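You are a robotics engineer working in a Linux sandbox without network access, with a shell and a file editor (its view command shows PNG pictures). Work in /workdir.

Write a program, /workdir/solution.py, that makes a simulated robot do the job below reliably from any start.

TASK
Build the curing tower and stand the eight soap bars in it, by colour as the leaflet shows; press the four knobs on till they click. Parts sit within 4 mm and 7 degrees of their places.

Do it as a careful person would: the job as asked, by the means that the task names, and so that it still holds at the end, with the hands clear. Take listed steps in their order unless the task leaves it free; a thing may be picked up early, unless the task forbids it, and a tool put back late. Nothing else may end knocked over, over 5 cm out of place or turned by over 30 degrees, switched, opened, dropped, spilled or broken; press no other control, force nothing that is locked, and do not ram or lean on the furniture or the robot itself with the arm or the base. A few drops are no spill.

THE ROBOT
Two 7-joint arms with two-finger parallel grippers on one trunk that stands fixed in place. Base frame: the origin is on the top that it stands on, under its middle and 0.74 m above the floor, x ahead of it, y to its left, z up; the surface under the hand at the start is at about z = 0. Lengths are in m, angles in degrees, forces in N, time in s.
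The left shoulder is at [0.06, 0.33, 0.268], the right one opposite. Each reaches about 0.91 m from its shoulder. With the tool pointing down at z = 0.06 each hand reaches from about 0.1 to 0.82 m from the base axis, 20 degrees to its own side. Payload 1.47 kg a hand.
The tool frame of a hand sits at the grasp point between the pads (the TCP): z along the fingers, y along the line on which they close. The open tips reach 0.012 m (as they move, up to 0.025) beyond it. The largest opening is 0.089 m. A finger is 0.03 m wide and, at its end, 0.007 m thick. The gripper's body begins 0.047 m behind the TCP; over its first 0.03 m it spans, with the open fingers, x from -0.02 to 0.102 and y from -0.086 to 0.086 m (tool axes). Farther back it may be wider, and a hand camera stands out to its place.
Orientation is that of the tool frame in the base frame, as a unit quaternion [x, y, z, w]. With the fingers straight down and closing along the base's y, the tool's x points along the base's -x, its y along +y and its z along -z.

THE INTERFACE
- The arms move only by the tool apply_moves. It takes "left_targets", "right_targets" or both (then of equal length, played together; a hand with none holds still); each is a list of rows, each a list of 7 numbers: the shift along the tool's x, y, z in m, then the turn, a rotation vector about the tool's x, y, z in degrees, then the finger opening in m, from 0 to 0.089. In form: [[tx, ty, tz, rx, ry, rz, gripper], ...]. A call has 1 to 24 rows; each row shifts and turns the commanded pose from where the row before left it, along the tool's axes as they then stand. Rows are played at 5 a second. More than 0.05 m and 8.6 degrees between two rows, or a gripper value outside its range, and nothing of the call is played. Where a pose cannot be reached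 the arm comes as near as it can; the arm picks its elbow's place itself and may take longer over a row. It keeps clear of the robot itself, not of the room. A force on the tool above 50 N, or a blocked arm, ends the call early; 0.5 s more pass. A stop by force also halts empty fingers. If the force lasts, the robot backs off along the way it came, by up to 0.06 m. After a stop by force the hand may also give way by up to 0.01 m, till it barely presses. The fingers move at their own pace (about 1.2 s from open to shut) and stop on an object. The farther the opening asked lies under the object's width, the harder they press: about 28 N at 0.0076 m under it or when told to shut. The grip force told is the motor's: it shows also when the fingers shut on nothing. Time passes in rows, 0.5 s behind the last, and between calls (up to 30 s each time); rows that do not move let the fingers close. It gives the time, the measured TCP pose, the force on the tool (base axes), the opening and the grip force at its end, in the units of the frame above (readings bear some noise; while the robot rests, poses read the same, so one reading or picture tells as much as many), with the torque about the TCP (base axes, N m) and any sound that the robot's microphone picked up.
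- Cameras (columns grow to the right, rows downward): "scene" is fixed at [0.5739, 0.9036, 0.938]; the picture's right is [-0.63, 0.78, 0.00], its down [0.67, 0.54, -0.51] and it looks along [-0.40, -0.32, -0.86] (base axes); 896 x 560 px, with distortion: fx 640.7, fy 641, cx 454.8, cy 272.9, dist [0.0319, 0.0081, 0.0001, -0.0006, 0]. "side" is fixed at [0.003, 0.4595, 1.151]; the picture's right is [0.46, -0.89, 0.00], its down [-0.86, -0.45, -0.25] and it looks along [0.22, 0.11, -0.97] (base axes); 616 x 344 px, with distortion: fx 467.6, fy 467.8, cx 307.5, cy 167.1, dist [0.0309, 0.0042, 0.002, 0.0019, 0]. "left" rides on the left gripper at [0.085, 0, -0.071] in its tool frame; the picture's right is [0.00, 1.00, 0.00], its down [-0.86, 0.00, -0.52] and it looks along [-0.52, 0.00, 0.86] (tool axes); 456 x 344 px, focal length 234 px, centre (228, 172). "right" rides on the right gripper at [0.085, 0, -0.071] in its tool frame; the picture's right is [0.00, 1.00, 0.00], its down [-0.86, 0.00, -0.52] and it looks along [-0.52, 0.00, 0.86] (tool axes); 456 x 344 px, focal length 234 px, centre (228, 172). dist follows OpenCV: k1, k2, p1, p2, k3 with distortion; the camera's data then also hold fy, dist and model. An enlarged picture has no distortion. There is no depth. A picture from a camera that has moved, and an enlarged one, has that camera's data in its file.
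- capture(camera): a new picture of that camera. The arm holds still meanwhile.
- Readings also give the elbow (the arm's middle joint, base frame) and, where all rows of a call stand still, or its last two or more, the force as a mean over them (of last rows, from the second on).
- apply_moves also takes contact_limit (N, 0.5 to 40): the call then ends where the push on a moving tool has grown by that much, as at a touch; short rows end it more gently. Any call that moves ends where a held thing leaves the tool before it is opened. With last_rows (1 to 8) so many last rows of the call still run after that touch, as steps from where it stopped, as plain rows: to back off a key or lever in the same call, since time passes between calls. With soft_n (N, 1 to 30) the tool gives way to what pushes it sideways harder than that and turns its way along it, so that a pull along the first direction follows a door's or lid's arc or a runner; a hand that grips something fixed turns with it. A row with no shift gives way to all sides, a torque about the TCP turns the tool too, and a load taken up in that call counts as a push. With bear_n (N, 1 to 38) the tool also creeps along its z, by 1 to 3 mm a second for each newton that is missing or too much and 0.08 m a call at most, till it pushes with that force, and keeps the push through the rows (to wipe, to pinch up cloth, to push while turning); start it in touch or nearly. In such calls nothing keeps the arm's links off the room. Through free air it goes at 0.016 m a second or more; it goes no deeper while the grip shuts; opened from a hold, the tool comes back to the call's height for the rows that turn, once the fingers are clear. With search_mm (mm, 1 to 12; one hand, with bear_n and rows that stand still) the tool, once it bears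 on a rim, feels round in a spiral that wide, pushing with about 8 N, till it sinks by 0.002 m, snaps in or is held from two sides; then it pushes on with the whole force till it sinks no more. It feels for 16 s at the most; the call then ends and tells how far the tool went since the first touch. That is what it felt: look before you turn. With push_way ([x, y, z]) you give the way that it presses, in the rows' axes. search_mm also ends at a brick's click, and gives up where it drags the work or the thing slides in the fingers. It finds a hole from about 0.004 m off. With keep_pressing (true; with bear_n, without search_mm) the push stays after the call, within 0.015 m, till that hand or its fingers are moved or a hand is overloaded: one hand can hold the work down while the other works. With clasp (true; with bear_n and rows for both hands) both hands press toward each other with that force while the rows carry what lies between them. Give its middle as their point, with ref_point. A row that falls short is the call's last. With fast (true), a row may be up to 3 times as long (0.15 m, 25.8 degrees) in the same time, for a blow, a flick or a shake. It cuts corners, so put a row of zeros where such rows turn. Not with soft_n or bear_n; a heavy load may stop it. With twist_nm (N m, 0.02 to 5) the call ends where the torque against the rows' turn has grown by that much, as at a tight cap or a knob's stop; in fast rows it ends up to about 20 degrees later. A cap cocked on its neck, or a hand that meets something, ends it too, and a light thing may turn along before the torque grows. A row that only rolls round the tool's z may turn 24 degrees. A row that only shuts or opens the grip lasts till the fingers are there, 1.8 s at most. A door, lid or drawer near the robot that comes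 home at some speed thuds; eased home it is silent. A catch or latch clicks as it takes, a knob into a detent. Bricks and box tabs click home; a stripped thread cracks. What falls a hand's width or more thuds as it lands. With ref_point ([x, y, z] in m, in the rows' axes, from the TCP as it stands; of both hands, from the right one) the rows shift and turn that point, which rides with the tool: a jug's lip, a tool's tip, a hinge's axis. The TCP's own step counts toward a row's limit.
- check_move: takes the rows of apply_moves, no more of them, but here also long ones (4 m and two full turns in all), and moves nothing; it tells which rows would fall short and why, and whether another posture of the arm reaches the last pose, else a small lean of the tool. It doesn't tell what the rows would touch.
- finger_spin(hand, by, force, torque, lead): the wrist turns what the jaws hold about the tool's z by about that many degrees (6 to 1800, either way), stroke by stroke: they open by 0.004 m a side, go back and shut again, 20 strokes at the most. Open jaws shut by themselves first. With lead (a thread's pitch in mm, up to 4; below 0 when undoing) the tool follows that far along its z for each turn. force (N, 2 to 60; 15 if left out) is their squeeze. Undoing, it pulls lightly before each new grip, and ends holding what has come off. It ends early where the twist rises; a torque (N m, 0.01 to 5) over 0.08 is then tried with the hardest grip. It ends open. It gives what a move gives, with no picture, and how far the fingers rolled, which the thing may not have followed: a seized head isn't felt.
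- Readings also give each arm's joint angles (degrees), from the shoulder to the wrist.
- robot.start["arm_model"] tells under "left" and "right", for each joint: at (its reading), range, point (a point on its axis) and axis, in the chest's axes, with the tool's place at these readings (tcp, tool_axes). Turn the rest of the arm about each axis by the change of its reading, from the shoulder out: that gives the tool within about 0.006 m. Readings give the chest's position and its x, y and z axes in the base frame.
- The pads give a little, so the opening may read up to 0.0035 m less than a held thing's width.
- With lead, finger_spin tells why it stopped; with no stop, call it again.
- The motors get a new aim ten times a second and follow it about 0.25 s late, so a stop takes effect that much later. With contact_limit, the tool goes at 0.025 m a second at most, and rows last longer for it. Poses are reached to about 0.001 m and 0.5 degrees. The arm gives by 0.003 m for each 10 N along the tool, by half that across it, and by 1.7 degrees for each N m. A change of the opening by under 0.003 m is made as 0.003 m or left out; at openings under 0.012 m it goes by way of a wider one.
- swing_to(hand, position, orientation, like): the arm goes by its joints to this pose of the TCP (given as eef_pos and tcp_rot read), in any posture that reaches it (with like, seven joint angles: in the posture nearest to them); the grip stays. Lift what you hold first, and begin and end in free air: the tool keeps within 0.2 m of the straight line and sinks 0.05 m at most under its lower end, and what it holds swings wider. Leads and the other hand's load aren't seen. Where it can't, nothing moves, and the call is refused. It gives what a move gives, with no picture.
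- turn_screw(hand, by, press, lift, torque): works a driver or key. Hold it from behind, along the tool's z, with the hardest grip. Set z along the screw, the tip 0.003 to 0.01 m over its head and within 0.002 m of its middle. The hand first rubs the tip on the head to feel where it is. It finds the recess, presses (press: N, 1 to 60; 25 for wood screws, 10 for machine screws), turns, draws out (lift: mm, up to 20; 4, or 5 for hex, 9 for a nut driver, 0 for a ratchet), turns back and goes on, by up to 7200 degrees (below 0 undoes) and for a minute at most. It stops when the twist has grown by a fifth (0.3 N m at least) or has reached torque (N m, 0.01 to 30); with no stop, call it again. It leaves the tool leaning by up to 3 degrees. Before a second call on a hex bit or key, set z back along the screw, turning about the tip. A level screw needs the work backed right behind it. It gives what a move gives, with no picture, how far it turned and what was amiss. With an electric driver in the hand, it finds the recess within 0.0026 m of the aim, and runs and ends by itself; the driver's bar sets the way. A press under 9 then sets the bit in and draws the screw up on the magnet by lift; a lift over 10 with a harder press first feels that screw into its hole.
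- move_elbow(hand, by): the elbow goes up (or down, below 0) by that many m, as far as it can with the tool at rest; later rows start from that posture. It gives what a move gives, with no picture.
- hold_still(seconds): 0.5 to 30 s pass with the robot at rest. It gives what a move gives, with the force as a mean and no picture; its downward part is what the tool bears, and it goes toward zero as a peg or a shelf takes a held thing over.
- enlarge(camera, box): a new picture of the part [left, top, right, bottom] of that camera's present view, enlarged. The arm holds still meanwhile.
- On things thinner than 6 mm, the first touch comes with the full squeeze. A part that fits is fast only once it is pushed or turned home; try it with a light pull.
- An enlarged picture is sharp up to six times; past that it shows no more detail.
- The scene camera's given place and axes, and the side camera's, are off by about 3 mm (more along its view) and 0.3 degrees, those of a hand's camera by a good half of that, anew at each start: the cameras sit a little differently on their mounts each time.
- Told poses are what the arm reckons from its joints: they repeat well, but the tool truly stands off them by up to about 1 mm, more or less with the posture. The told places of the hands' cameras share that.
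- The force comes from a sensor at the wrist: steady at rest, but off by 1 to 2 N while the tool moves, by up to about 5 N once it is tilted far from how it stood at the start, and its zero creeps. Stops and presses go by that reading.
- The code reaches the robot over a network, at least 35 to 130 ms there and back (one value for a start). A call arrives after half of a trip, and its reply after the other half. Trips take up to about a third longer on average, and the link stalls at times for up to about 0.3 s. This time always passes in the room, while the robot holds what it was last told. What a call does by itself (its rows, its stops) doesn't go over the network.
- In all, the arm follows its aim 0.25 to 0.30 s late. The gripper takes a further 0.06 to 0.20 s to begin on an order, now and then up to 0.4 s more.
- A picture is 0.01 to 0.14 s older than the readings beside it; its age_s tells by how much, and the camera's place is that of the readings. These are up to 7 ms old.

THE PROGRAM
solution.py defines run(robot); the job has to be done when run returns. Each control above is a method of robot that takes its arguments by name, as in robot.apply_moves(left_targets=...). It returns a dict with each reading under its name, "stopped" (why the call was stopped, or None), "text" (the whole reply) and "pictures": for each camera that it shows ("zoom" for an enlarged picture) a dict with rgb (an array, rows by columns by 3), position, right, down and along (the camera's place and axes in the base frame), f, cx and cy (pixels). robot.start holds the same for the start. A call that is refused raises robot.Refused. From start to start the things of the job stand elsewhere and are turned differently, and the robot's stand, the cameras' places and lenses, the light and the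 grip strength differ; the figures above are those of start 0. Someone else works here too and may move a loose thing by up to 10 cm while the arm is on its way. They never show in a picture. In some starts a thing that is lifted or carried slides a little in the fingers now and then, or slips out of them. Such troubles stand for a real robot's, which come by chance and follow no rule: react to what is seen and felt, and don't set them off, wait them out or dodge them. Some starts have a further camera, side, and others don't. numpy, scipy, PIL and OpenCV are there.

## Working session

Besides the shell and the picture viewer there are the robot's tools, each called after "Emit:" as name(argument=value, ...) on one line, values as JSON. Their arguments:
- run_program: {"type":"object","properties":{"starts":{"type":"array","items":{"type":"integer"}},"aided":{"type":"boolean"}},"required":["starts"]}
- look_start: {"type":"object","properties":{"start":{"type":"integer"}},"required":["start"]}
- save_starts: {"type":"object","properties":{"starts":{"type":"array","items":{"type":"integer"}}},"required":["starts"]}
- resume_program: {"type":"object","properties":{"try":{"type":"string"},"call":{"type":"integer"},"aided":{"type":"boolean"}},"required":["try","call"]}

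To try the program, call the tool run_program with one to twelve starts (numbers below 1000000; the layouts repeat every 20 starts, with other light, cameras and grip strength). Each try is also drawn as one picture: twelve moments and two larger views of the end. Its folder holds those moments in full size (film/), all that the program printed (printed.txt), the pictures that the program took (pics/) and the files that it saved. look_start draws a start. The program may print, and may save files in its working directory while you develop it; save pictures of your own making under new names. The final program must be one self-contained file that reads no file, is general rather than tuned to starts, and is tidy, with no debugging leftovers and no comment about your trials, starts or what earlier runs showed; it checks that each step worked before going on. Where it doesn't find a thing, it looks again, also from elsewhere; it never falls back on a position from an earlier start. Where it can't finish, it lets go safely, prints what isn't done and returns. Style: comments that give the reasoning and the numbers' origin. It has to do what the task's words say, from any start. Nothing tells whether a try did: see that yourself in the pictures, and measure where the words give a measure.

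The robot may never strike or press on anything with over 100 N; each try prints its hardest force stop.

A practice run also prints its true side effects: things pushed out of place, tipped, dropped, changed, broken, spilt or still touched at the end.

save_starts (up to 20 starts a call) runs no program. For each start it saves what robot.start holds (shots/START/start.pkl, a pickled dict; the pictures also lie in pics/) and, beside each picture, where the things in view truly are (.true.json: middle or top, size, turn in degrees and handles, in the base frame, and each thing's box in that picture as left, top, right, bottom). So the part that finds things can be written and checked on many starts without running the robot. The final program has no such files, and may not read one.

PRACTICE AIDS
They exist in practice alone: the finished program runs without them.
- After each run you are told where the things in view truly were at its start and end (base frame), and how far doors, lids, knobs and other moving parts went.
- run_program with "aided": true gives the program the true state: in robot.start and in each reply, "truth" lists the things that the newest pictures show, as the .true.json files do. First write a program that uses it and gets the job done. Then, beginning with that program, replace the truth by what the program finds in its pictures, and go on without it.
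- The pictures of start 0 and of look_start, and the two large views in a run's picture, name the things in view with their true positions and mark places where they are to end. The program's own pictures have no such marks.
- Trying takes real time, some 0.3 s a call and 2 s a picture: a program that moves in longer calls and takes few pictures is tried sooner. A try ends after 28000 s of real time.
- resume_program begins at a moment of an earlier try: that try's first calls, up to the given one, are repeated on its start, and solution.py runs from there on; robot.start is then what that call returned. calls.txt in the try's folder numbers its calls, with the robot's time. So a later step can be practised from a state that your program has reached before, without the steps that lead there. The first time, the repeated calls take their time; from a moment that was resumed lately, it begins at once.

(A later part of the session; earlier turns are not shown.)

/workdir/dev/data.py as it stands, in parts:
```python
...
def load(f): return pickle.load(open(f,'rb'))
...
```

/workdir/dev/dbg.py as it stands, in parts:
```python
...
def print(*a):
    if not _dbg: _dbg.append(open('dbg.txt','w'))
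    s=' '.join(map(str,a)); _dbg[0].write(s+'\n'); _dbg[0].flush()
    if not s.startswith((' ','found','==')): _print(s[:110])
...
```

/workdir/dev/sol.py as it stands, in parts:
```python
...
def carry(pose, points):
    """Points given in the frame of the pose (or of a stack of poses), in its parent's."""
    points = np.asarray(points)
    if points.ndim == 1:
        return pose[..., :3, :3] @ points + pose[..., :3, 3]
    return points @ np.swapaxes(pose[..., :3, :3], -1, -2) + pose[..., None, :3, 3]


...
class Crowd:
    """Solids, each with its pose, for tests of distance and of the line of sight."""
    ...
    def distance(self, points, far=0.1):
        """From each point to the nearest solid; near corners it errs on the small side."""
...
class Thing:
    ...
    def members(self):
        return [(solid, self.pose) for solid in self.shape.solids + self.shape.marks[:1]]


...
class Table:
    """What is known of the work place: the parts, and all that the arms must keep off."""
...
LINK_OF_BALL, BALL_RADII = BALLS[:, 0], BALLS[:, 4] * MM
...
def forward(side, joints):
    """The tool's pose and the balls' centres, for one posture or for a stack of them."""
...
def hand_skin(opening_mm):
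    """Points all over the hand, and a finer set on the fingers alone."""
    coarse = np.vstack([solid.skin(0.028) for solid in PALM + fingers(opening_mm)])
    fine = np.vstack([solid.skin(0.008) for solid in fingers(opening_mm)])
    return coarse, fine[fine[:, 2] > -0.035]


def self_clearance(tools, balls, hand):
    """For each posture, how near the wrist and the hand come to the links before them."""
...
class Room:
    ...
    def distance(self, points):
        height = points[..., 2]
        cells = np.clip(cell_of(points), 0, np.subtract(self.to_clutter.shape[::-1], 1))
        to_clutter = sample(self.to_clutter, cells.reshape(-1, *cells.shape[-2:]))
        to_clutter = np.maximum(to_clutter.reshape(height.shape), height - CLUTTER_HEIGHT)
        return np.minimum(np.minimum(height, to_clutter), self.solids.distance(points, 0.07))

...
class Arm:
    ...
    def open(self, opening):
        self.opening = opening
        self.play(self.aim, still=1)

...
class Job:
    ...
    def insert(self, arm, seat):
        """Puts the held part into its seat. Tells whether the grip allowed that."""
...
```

```bash
cd /workdir; export OMP_NUM_THREADS=1; cat > /tmp/x.py <<'E'
import sys,re,glob,pickle; sys.path.insert(0,'dev')
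from sol import *
np.set_printoptions(precision=3,suppress=True,linewidth=200)
seen=set()
for f in sorted(glob.glob('runs/021*/dbg.txt')):
    for l in open(f):
        if 'REFUSED' in l:
            a,b=[np.array(eval(x)) for x in re.findall(r'\[.*?\]',l)]
            if (k:=(tuple(a),b[0]//10)) in seen: continue
            seen.add(k); L=np.linspace(a,b,21); T,B=forward('left',L); P=T[:,:3,3]; hand=hand_skin(22)[0]
            W=Table(); col=Crowd([c.members[0] for c in W.fixtures[:2]]); o=LINK_OF_BALL>=2
            print(f[5:16],a,b,'\n  from',P[0],'to',P[-1],'sink',(min(P[0,2],P[-1,2])-P[:,2].min()).round(3),'self',self_clearance(T,B,hand)[::5],'col',np.minimum(col.distance(carry(T,hand)).min(1),(col.distance(B[:,o])-BALL_RADII[o]).min(1))[::5])
# accepted swings
S=[]
for f in sorted(glob.glob('runs/0[12]*/log.txt')):
    prev=None; call=None
    for l in open(f):
        if not l.startswith(' '): call=l; continue
        m=re.search(r'left_joint angles: (\[.*?\])',l)
        if m:
            j=np.array(eval(m[1]))
            if call.startswith('swing_to') and "'left'" in call and prev is not None:
                P=forward('left',np.linspace(prev,j,21))[0][:,:3,3]; like=np.array(eval(re.search(r"'like': (\[.*?\])",call)[1])); S.append((min(P[0,2],P[-1,2])-P[:,2].min(),abs(j-like).max()))
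            prev=j
S=np.array(S); print(len(S),np.sort(S[:,0])[-12:],np.sort(S[:,1])[-12:])
for n in range(20):
    s=pickle.load(open(f'shots/{n}/start.pkl','rb')); print(n,np.round(s['left_eef_pos'],2),np.round(s['right_eef_pos'],2),np.round(s['right_joint angles']).astype(int),end=' |' if n%2==0 else '\n')
E
python3 /tmp/x.py
```

```text
021_start43 [ 20. -14.   3. 150.   1.  44. -37.] [ 56. -95. -25. 173. -26. 102.   2.] 
  from [0.382 0.194 0.125] to [0.179 0.294 0.178] sink 0.0 self [0.133 0.118 0.103 0.058 0.018] col [0.048 0.048 0.048 0.048 0.038]
021_start43 [ 20. -14.   3. 150.   1.  44. -37.] [ 60. -92. -23. 167. -23. 104. -71.] 
  from [0.382 0.194 0.125] to [0.179 0.292 0.21 ] sink 0.0 self [0.133 0.122 0.111 0.053 0.018] col [0.048 0.048 0.048 0.048 0.041]
021_start44 [108. -57. -32. 164. 106. -40. -84.] [ 63. -51. -25. 162.  68.  -8. -57.] 
  from [0.277 0.078 0.229] to [0.425 0.136 0.339] sink 0.0 self [0.062 0.062 0.064 0.069 0.075] col [0.048 0.048 0.048 0.048 0.048]
021_start44 [108. -57. -32. 164. 106. -40. -84.] [ 55. -50. -17. 162.  74.  -7. -52.] 
  from [0.277 0.078 0.229] to [0.424 0.149 0.345] sink 0.0 self [0.062 0.062 0.064 0.067 0.072] col [0.048 0.048 0.048 0.048 0.048]
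021_start45 [ 61. -33.   3. 149. 109. -25. -82.] [  33.  -39.   -6.  154.   56.   33. -118.] 
  from [0.372 0.068 0.331] to [0.393 0.087 0.316] sink 0.0 self [0.122 0.116 0.113 0.112 0.113] col [0.048 0.048 0.048 0.048 0.048]
021_start45 [ 61. -33.   3. 149. 109. -25. -82.] [  45.  -40.  -13.  154.   51.   33. -116.] 
  from [0.372 0.068 0.331] to [0.365 0.058 0.318] sink 0.0 self [0.122 0.116 0.113 0.113 0.115] col [0.048 0.048 0.048 0.048 0.048]
021_start45 [ 61. -33.   3. 149. 109. -25. -82.] [  55.  -42.  -18.  153.   47.   35. -116.] 
  from [0.372 0.068 0.331] to [0.331 0.03  0.333] sink 0.0 self [0.122 0.117 0.115 0.116 0.118] col [0.048 0.048 0.048 0.048 0.048]
021_start45 [ 61. -33.   3. 149. 109. -25. -82.] [  23.  -43.   -3.  157.   60.   33. -112.] 
  from [0.372 0.068 0.331] to [0.409 0.134 0.318] sink 0.0 self [0.122 0.114 0.108 0.104 0.102] col [0.048 0.048 0.048 0.048 0.048]
1231 [0.001 0.002 0.002 0.002 0.002 0.002 0.003 0.004 0.006 0.007 0.022 0.105] [10.34  10.766 12.771 14.108 14.786 14.862 15.08  18.513 20.949 22.929 24.14  47.4  ]
0 [0.07 0.73 0.34] [0.46 0.01 0.29] [  30   10   11   95   -2   75 -139] |1 [0.07 0.73 0.31] [0.46 0.01 0.32] [  30   10   11   90   -2   80 -139]
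2 [0.07 0.73 0.25] [0.46 0.01 0.33] [  30   10   11   88   -2   82 -138] |3 [0.07 0.73 0.35] [0.38 0.07 0.31] [  45    8    7   94   -1   78 -128]
4 [0.07 0.73 0.29] [0.46 0.01 0.32] [  36   10    5   91   -1   80 -139] |5 [0.07 0.73 0.32] [0.46 0.03 0.31] [  36   12    6   88   -2   80 -137]
6 [0.36 0.53 0.35] [0.46 0.   0.32] [  30    8   10   92   -2   80 -140] |7 [0.07 0.73 0.3 ] [ 0.43 -0.33  0.3 ] [  82  -52  -56  123  -40   92 -142]
8 [0.07 0.73 0.32] [0.46 0.07 0.25] [  41   17    5   91   -2   72 -134] |9 [0.07 0.73 0.35] [0.46 0.03 0.25] [  31   12   12   98   -3   69 -137]
10 [0.07 0.73 0.25] [0.39 0.05 0.34] [  45    5    5   94    0   82 -131] |11 [0.07 0.73 0.28] [0.38 0.08 0.34] [  46    8    6   89   -1   82 -128]
12 [0.07 0.73 0.35] [0.39 0.06 0.29] [  46    6    4   98    0   75 -129] |13 [0.07 0.73 0.35] [0.46 0.01 0.34] [  31   10   10   86   -2   84 -138]
14 [0.07 0.73 0.34] [0.49 0.   0.35] [  26   14   14   80   -4   86 -140] |15 [0.07 0.73 0.31] [0.45 0.09 0.3 ] [  44   19    4   81   -1   80 -133]
16 [0.07 0.73 0.27] [0.46 0.02 0.29] [  36   11    6   93   -1   76 -138] |17 [0.07 0.73 0.35] [0.39 0.06 0.31] [  42    6    8   96   -1   78 -130]
18 [0.07 0.73 0.32] [ 0.46 -0.    0.29] [  30    8   10   97   -2   74 -140] |19 [0.07 0.73 0.28] [0.46 0.01 0.29] [  30   10   11   96   -2   75 -138]
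```

```bash
cd /workdir && wc -l src/*.py && ls runs | tail -20 && cat build.sh
```

```text
   15 src/a_head.py
  130 src/b_geom.py
  127 src/c_shapes.py
  261 src/d_vision.py
  186 src/e_table.py
  100 src/f_body.py
  224 src/g_plan.py
  183 src/h_arm.py
  476 src/i_job.py
 1702 total
013_start0
014_start0
015_start0
016_start0
017_start0
017_start21
017_start22
017_start23
018_start41
018_start42
018_start43
018_start44
019_start41
020_start41
021_start41
021_start43
021_start44
021_start45
021_start46
021_start47
#!/bin/bash
cd /workdir; python3 - "$@" <<'P'
import glob,sys
txt='\n\n\n'.join(open(f).read().strip('\n') for f in sorted(glob.glob('src/*.py')))+'\n'
open('dev/sol.py','w').write(txt)
if len(sys.argv)>1:
    open('solution.py','w').write(txt+''.join('\n\n'+open(f).read() for f in sys.argv[1:] if f!='final'))
P
```

```bash
cd /workdir && cat src/a_head.py src/b_geom.py src/c_shapes.py
```

```text
"""Builds the soap curing tower."""
import itertools
from collections import Counter
from contextlib import suppress
from dataclasses import dataclass
from functools import lru_cache

import cv2
import numpy as np
from numpy.linalg import inv, norm
from scipy.spatial import ConvexHull, KDTree
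from scipy.spatial.transform import Rotation

MM = 0.001
X, Y, Z = np.eye(3)
# ---------------------------------------------------------------- poses and solids
# A pose is a 4 x 4 matrix. Lengths are in m and angles in degrees, unless mm are named.

def shift(x=0.0, y=0.0, z=0.0):
    pose = np.eye(4)
    pose[:3, 3] = x, y, z
    return pose


def turn(axis, degrees=1.0):
    pose = np.eye(4)
    pose[:3, :3] = Rotation.from_rotvec(np.asarray(axis) * degrees, degrees=True).as_matrix()
    return pose


def about(point, motion):
    """The motion, with the point as its pivot."""
    return shift(*point) @ motion @ shift(*-point)


def carry(pose, points):
    """Points given in the frame of the pose (or of a stack of poses), in its parent's."""
    points = np.asarray(points)
    if points.ndim == 1:
        return pose[..., :3, :3] @ points + pose[..., :3, 3]
    return points @ np.swapaxes(pose[..., :3, :3], -1, -2) + pose[..., None, :3, 3]


def turn_of(pose):
    """The rotation vector of a pose."""
    return Rotation.from_matrix(pose[:3, :3]).as_rotvec(degrees=True)


def angle(a, b):
    """The angle between unit vectors."""
    return np.degrees(np.arccos(np.clip(a @ b, -1, 1)))


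def unit(vectors):
    return vectors / (norm(vectors, axis=-1, keepdims=True) + 1e-12)


def ramp(value, zero, one):
    return np.clip((value - zero) / (one - zero), 0, 1)


def lattice(*axes):
    return np.stack(np.meshgrid(*axes, indexing="ij"), -1).reshape(-1, len(axes))


def span(reach, step):
    """Values from -reach to reach, with 0 among them."""
    return np.arange(-int(reach / step), int(reach / step) + 1) * step


class Solid:
    """The convex hull of points given in mm: its corners, bounding planes and edges."""

    def __init__(self, points):
        points = np.asarray(points, float) * MM
        hull = ConvexHull(points)
        normals = hull.equations[:, :3]
        self.corners = points[hull.vertices]
        self.planes = np.unique(hull.equations.round(6), axis=0)
        # For each edge: its two ends and the normals of its two faces.
        self.edges = np.array([
            (*points[np.delete(hull.simplices[i], k)], normals[i], normals[j])
            for i, neighbours in enumerate(hull.neighbors) for k, j in enumerate(neighbours)
            if i < j and normals[i] @ normals[j] < 0.99999])

    def skin(self, spacing):
        """Points spread over the surface."""
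        spread = [np.linspace(a, b, 2 + int(norm(b - a) / spacing))
                  for a, b in self.edges[:, :2]]
        grid = lattice(*[np.linspace(a, b, 2 + int((b - a) / spacing))
                         for a, b in zip(self.corners.min(0), self.corners.max(0))])
        height = (grid @ self.planes[:, :3].T + self.planes[:, 3]).max(1)
        points = np.vstack([self.corners, *spread, grid[(height < 1e-5) & (height > -spacing / 2)]])
        return points[np.unique((points / spacing * 1.5).round(), axis=0, return_index=True)[1]]


def box(xs, ys, zs):
    return Solid(lattice(xs, ys, zs))


def lathe(profile, centre=(0, 0), sides=20):
    """A solid of revolution about z, from pairs of radius and height."""
    turns = np.arange(sides) * 2 * np.pi / sides
    return Solid([(centre[0] + r * np.cos(a), centre[1] + r * np.sin(a), z)
                  for r, z in profile for a in turns])


class Crowd:
    """Solids, each with its pose, for tests of distance and of the line of sight."""

    def __init__(self, members):
        self.planes = [(solid.planes @ inv(pose)).astype(np.float32) for solid, pose in members]
        corners = [carry(pose, solid.corners) for solid, pose in members]
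        self.lows = np.reshape([points.min(0) for points in corners], (-1, 3))
        self.highs = np.reshape([points.max(0) for points in corners], (-1, 3))

    def distance(self, points, far=0.1):
        """From each point to the nearest solid; near corners it errs on the small side."""
        flat = points.reshape(-1, 3).T.astype(np.float32, order="C")
        nearest = np.full(flat.shape[1], far, np.float32)
        lows, highs = np.float32(self.lows - far), np.float32(self.highs + far)
        for i in np.flatnonzero(((flat.max(1) > lows) & (flat.min(1) < highs)).all(1)):
            near = ((flat > lows[i, :, None]) & (flat < highs[i, :, None])).all(0)
            heights = self.planes[i][:, :3] @ flat[:, near] + self.planes[i][:, 3:]
            nearest[near] = np.minimum(nearest[near], heights.max(0))
        return nearest.reshape(points.shape[:-1])

    def hides(self, eye, points, margin=0.0):
        """Whether a solid, grown by the margin, is in the way from the eye to each point."""
        hidden = np.zeros(len(points), bool)
        rays = unit(points - eye)
        offsets = (self.lows + self.highs) / 2 - eye
        radii = norm(self.highs - self.lows, axis=1) / 2 + margin
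        passing = (offsets ** 2).sum(1)[:, None] - (offsets @ rays.T) ** 2 < radii[:, None] ** 2
        for i in np.flatnonzero(passing.any(1)):
            planes = self.planes[i]
            start = planes[:, :3] @ eye[:, None] + planes[:, 3:] - margin
            end = planes[:, :3] @ points[passing[i]].T + planes[:, 3:] - margin
            outside = start[:, 0] > 0
            if outside.any():
                crossing = start / np.where(start == end, 1e-9, start - end)
                enters = np.where(end[outside] < 0, crossing[outside], 2).max(0)
                leaves = np.where(end[~outside] > 0, crossing[~outside], 1).min(0, initial=1)
                hidden[passing[i]] |= enters < leaves
        return hidden
# ---------------------------------------------------------------- the kit
# Sizes are in mm, measured in close pictures. A part's origin is the middle of its foot.

class Shape:
    """What one kind of thing looks like, how it can lie, and where fingers can hold it.

    solids: its body. marks: dark patches on it. spins: how many turns about its z leave it
    the same. falls: turns that lay it down in other ways. holds: for each way to hold it,
    the turn about z that brings y onto the closing line, the width along that line, and
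    the x and z extents of the face that the pads touch.
    """

    def __init__(self, solids, marks=(), spins=2, falls=(), holds=()):
        self.solids, self.marks, self.holds = list(solids), list(marks), holds
        self.round = spins > 2
        self.spins = np.array([turn(Z, 360 * k / spins) for k in range(spins)])
        self.corners = np.vstack([solid.corners for solid in self.solids])
        self.centre = (self.corners.min(0) + self.corners.max(0)) / 2
        self.radius = norm(self.corners - self.centre, axis=1).max()
        self.body = Crowd([(solid, np.eye(4)) for solid in self.solids])
        self.edges = np.vstack([solid.edges for solid in self.solids + self.marks])
        self.is_mark = np.arange(len(self.edges)) >= sum(len(s.edges) for s in self.solids)
        self.skin = np.vstack([solid.skin(self.radius / 6) for solid in self.solids])
        self.rests = [np.eye(4)] + [self.grounded(fall) for fall in falls]

    def grounded(self, pose):
        """The pose, shifted till the lowest corner is on the table and the centre over the origin."""
        return shift(*-carry(pose, self.centre)[:2], -carry(pose, self.corners)[:, 2].min()) @ pose

    def settled(self, pose):
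        """How it comes to rest when it is let go in this pose on the table."""
        ups = [pose[:3, :3] @ (rest @ spin)[2, :3] for rest in self.rests for spin in self.spins]
        up = max(ups, key=lambda up: up[2])
        righted = turn(unit(np.cross(up, Z)), angle(up, Z)) @ pose
        return shift(*carry(pose, self.centre)[:2]) @ self.grounded(righted)

    def outline(self, eye, count):
        """Points along the outline as seen from the eye, the outward direction at each, and
        whether it belongs to a mark."""
        a, b, face, other_face = self.edges.transpose(1, 0, 2)
        sight = unit(a + b - 2 * eye)
        across = np.cross(b - a, sight)
        on_outline = (face * sight).sum(1) * (other_face * sight).sum(1) < 0
        length = norm(across, axis=1) * on_outline
        ends = np.cumsum(length)
        places = (np.arange(count) + 0.5) / count * ends[-1]
        edge = np.searchsorted(ends, places)
        points = b[edge] + (a - b)[edge] * ((ends[edge] - places) / length[edge])[:, None]
        outward = unit(across * (across * (face + other_face)).sum(1, keepdims=True) * 1e9)[edge]
        # Where one solid stands against another there is no outline, and a mark on the far
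        # side does not show.
        mark = self.is_mark[edge]
        ray_ends = np.where(mark[:, None], points + 3 * MM * unit(eye - points),
                            eye + 2 * (points + 0.4 * MM * outward - eye))
        keep = ~self.body.hides(eye, ray_ends)
        return points[keep], outward[keep], mark[keep]


def wave_of_soap(middle):
    """One of the three waves of a bar's top, with the bar under it."""
    along = np.linspace(-0.5, 0.5, 9)
    side = [(middle + 56 / 3 * t, z) for t in along for z in (0, 46 + 2 * np.cos(2 * np.pi * t))]
    return Solid([(x, y, z) for x in (-11, 11) for y, z in side])


POST_PLACES = [(u, v) for u in (-108, 108) for v in (-31, 31)]
BASE = Shape([box((-126, 126), (-48, 48), (4, 24)),
              box((-126, -90), (-48, 48), (4, 34)), box((90, 126), (-48, 48), (4, 34))],
             marks=[lathe([(10.5, 33.2), (10.5, 33.3)], place) for place in POST_PLACES])
HANDLE = box((-5, 5), (-24, 24), (16, 38))
SHELF = Shape([box((-126, 126), (-48, 48), (0, 16))],
              marks=[HANDLE] + [lathe([(5.5, 15.4), (5.5, 15.5)], place) for place in POST_PLACES],
              holds=[(90, 10, (-24, 24), (16, 38))])
SOAP = Shape([wave_of_soap(middle) for middle in (-56 / 3, 0, 56 / 3)],
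             falls=[turn(Y, 90), turn(X, 90), turn(X, 180)],
             holds=[(90, 22, (-28, 28), (0, 46)), (0, 56, (-11, 11), (0, 44))])
POST = Shape([lathe([(10, 0), (10, 92)]), lathe([(5, 92), (5, 118.5), (3.8, 120)])],
             spins=24, falls=[turn(Y, 90)], holds=[(0, 20, (-3, 3), (0, 92))])
KNOB = Shape([lathe([(11.5, 0), (11.5, 15), (9.8, 19.8), (6, 23)])], marks=[lathe([(5.2, 0), (5.2, 0.1)])],
             spins=24, falls=[turn(Y, 90), turn(X, 180)], holds=[(0, 22.3, (-3, 3), (0, 16))])

TOWER = Shape([box((-126, 126), (-48, 48), (0, 143))])

# The posts come standing in a rack, 6 mm above the table. The leaflet leans back by 30 degrees.
RACK = Shape([box((-108, 108), (-26, 26), (0, 23))])
IN_RACK = shift(z=0.006)
LEAFLET = Shape([Solid([(x + thick, y, z) for x, z in ((0, 0), (150, 262))
                        for y in (-210, 210) for thick in (0, 3)])], spins=1)


# ---------------------------------------------------------------- the hand
OPEN = 0.089
# The camera in the tool frame, as the interface gives it: right, down, along, position.
CAMERA_MOUNT = np.array([[0, -0.8557, -0.5175, 0.085], [1, 0, 0, 0],
                         [0, -0.5175, 0.8557, -0.071], [0, 0, 0, 1]])
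PALM = [Solid([(x * side, y, z) for x, z in ((21, -47), (36, -75), (36, -150))
               for side in (-1, 1) for y in (-50, 50)]),
        box((-56, -32), (-18, 18), (-123, -86)),
        Solid(np.vstack([lattice((75, 108), (-16, 16), (-104, -66)),
                         lattice((35,), (-10, 10), (-135, -119))]))]


def fingertip(opening):
    """How far the tips lie beyond the TCP: the fingers swing on links of 55 mm."""
    return np.sqrt(0.055 ** 2 - (opening / 2 - 0.0082) ** 2) - 0.030


@lru_cache(None)
def fingers(opening_mm):
    """For each finger: its plate, the rib on its back, and its links."""
    half, tip = opening_mm / 2, fingertip(opening_mm * MM) / MM
    links = [(15, half + 2, tip - 40), (15, half + 18, tip - 44), (15, 15, -47), (15, 32, -47),
             (7, 57 + 0.68 * half, tip - 66), (7, 57 + 0.68 * half, -75)]
    return [solid for side in (-1, 1) for solid in (
        box((-15, 15), side * np.array([half, half + 7.5]), (tip - 40, tip)),
        box((-9, 9), side * np.array([half, half + 14]), (tip - 45, tip - 8)),
        Solid([(x * face, y * side, z) for face in (-1, 1) for x, y, z in links]))]


def finger_end(side, inner, outer, half_width, tip):
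    return Solid([(x * face, y * side, z) for face in (-1, 1) for y in (inner, outer) for x, z in (
        (half_width, -25), (half_width, tip - 1.2), (half_width - 1.2, tip))])


# The ends of the open fingers, plate and pad, more exactly: the camera is gauged by them.
OPEN_FINGERS = Shape([finger_end(side, *sizes) for side in (-1, 1)
                      for sizes in ((46.9, 51.9, 15, 11.5), (44.4, 46.9, 14, 10.5))])
```

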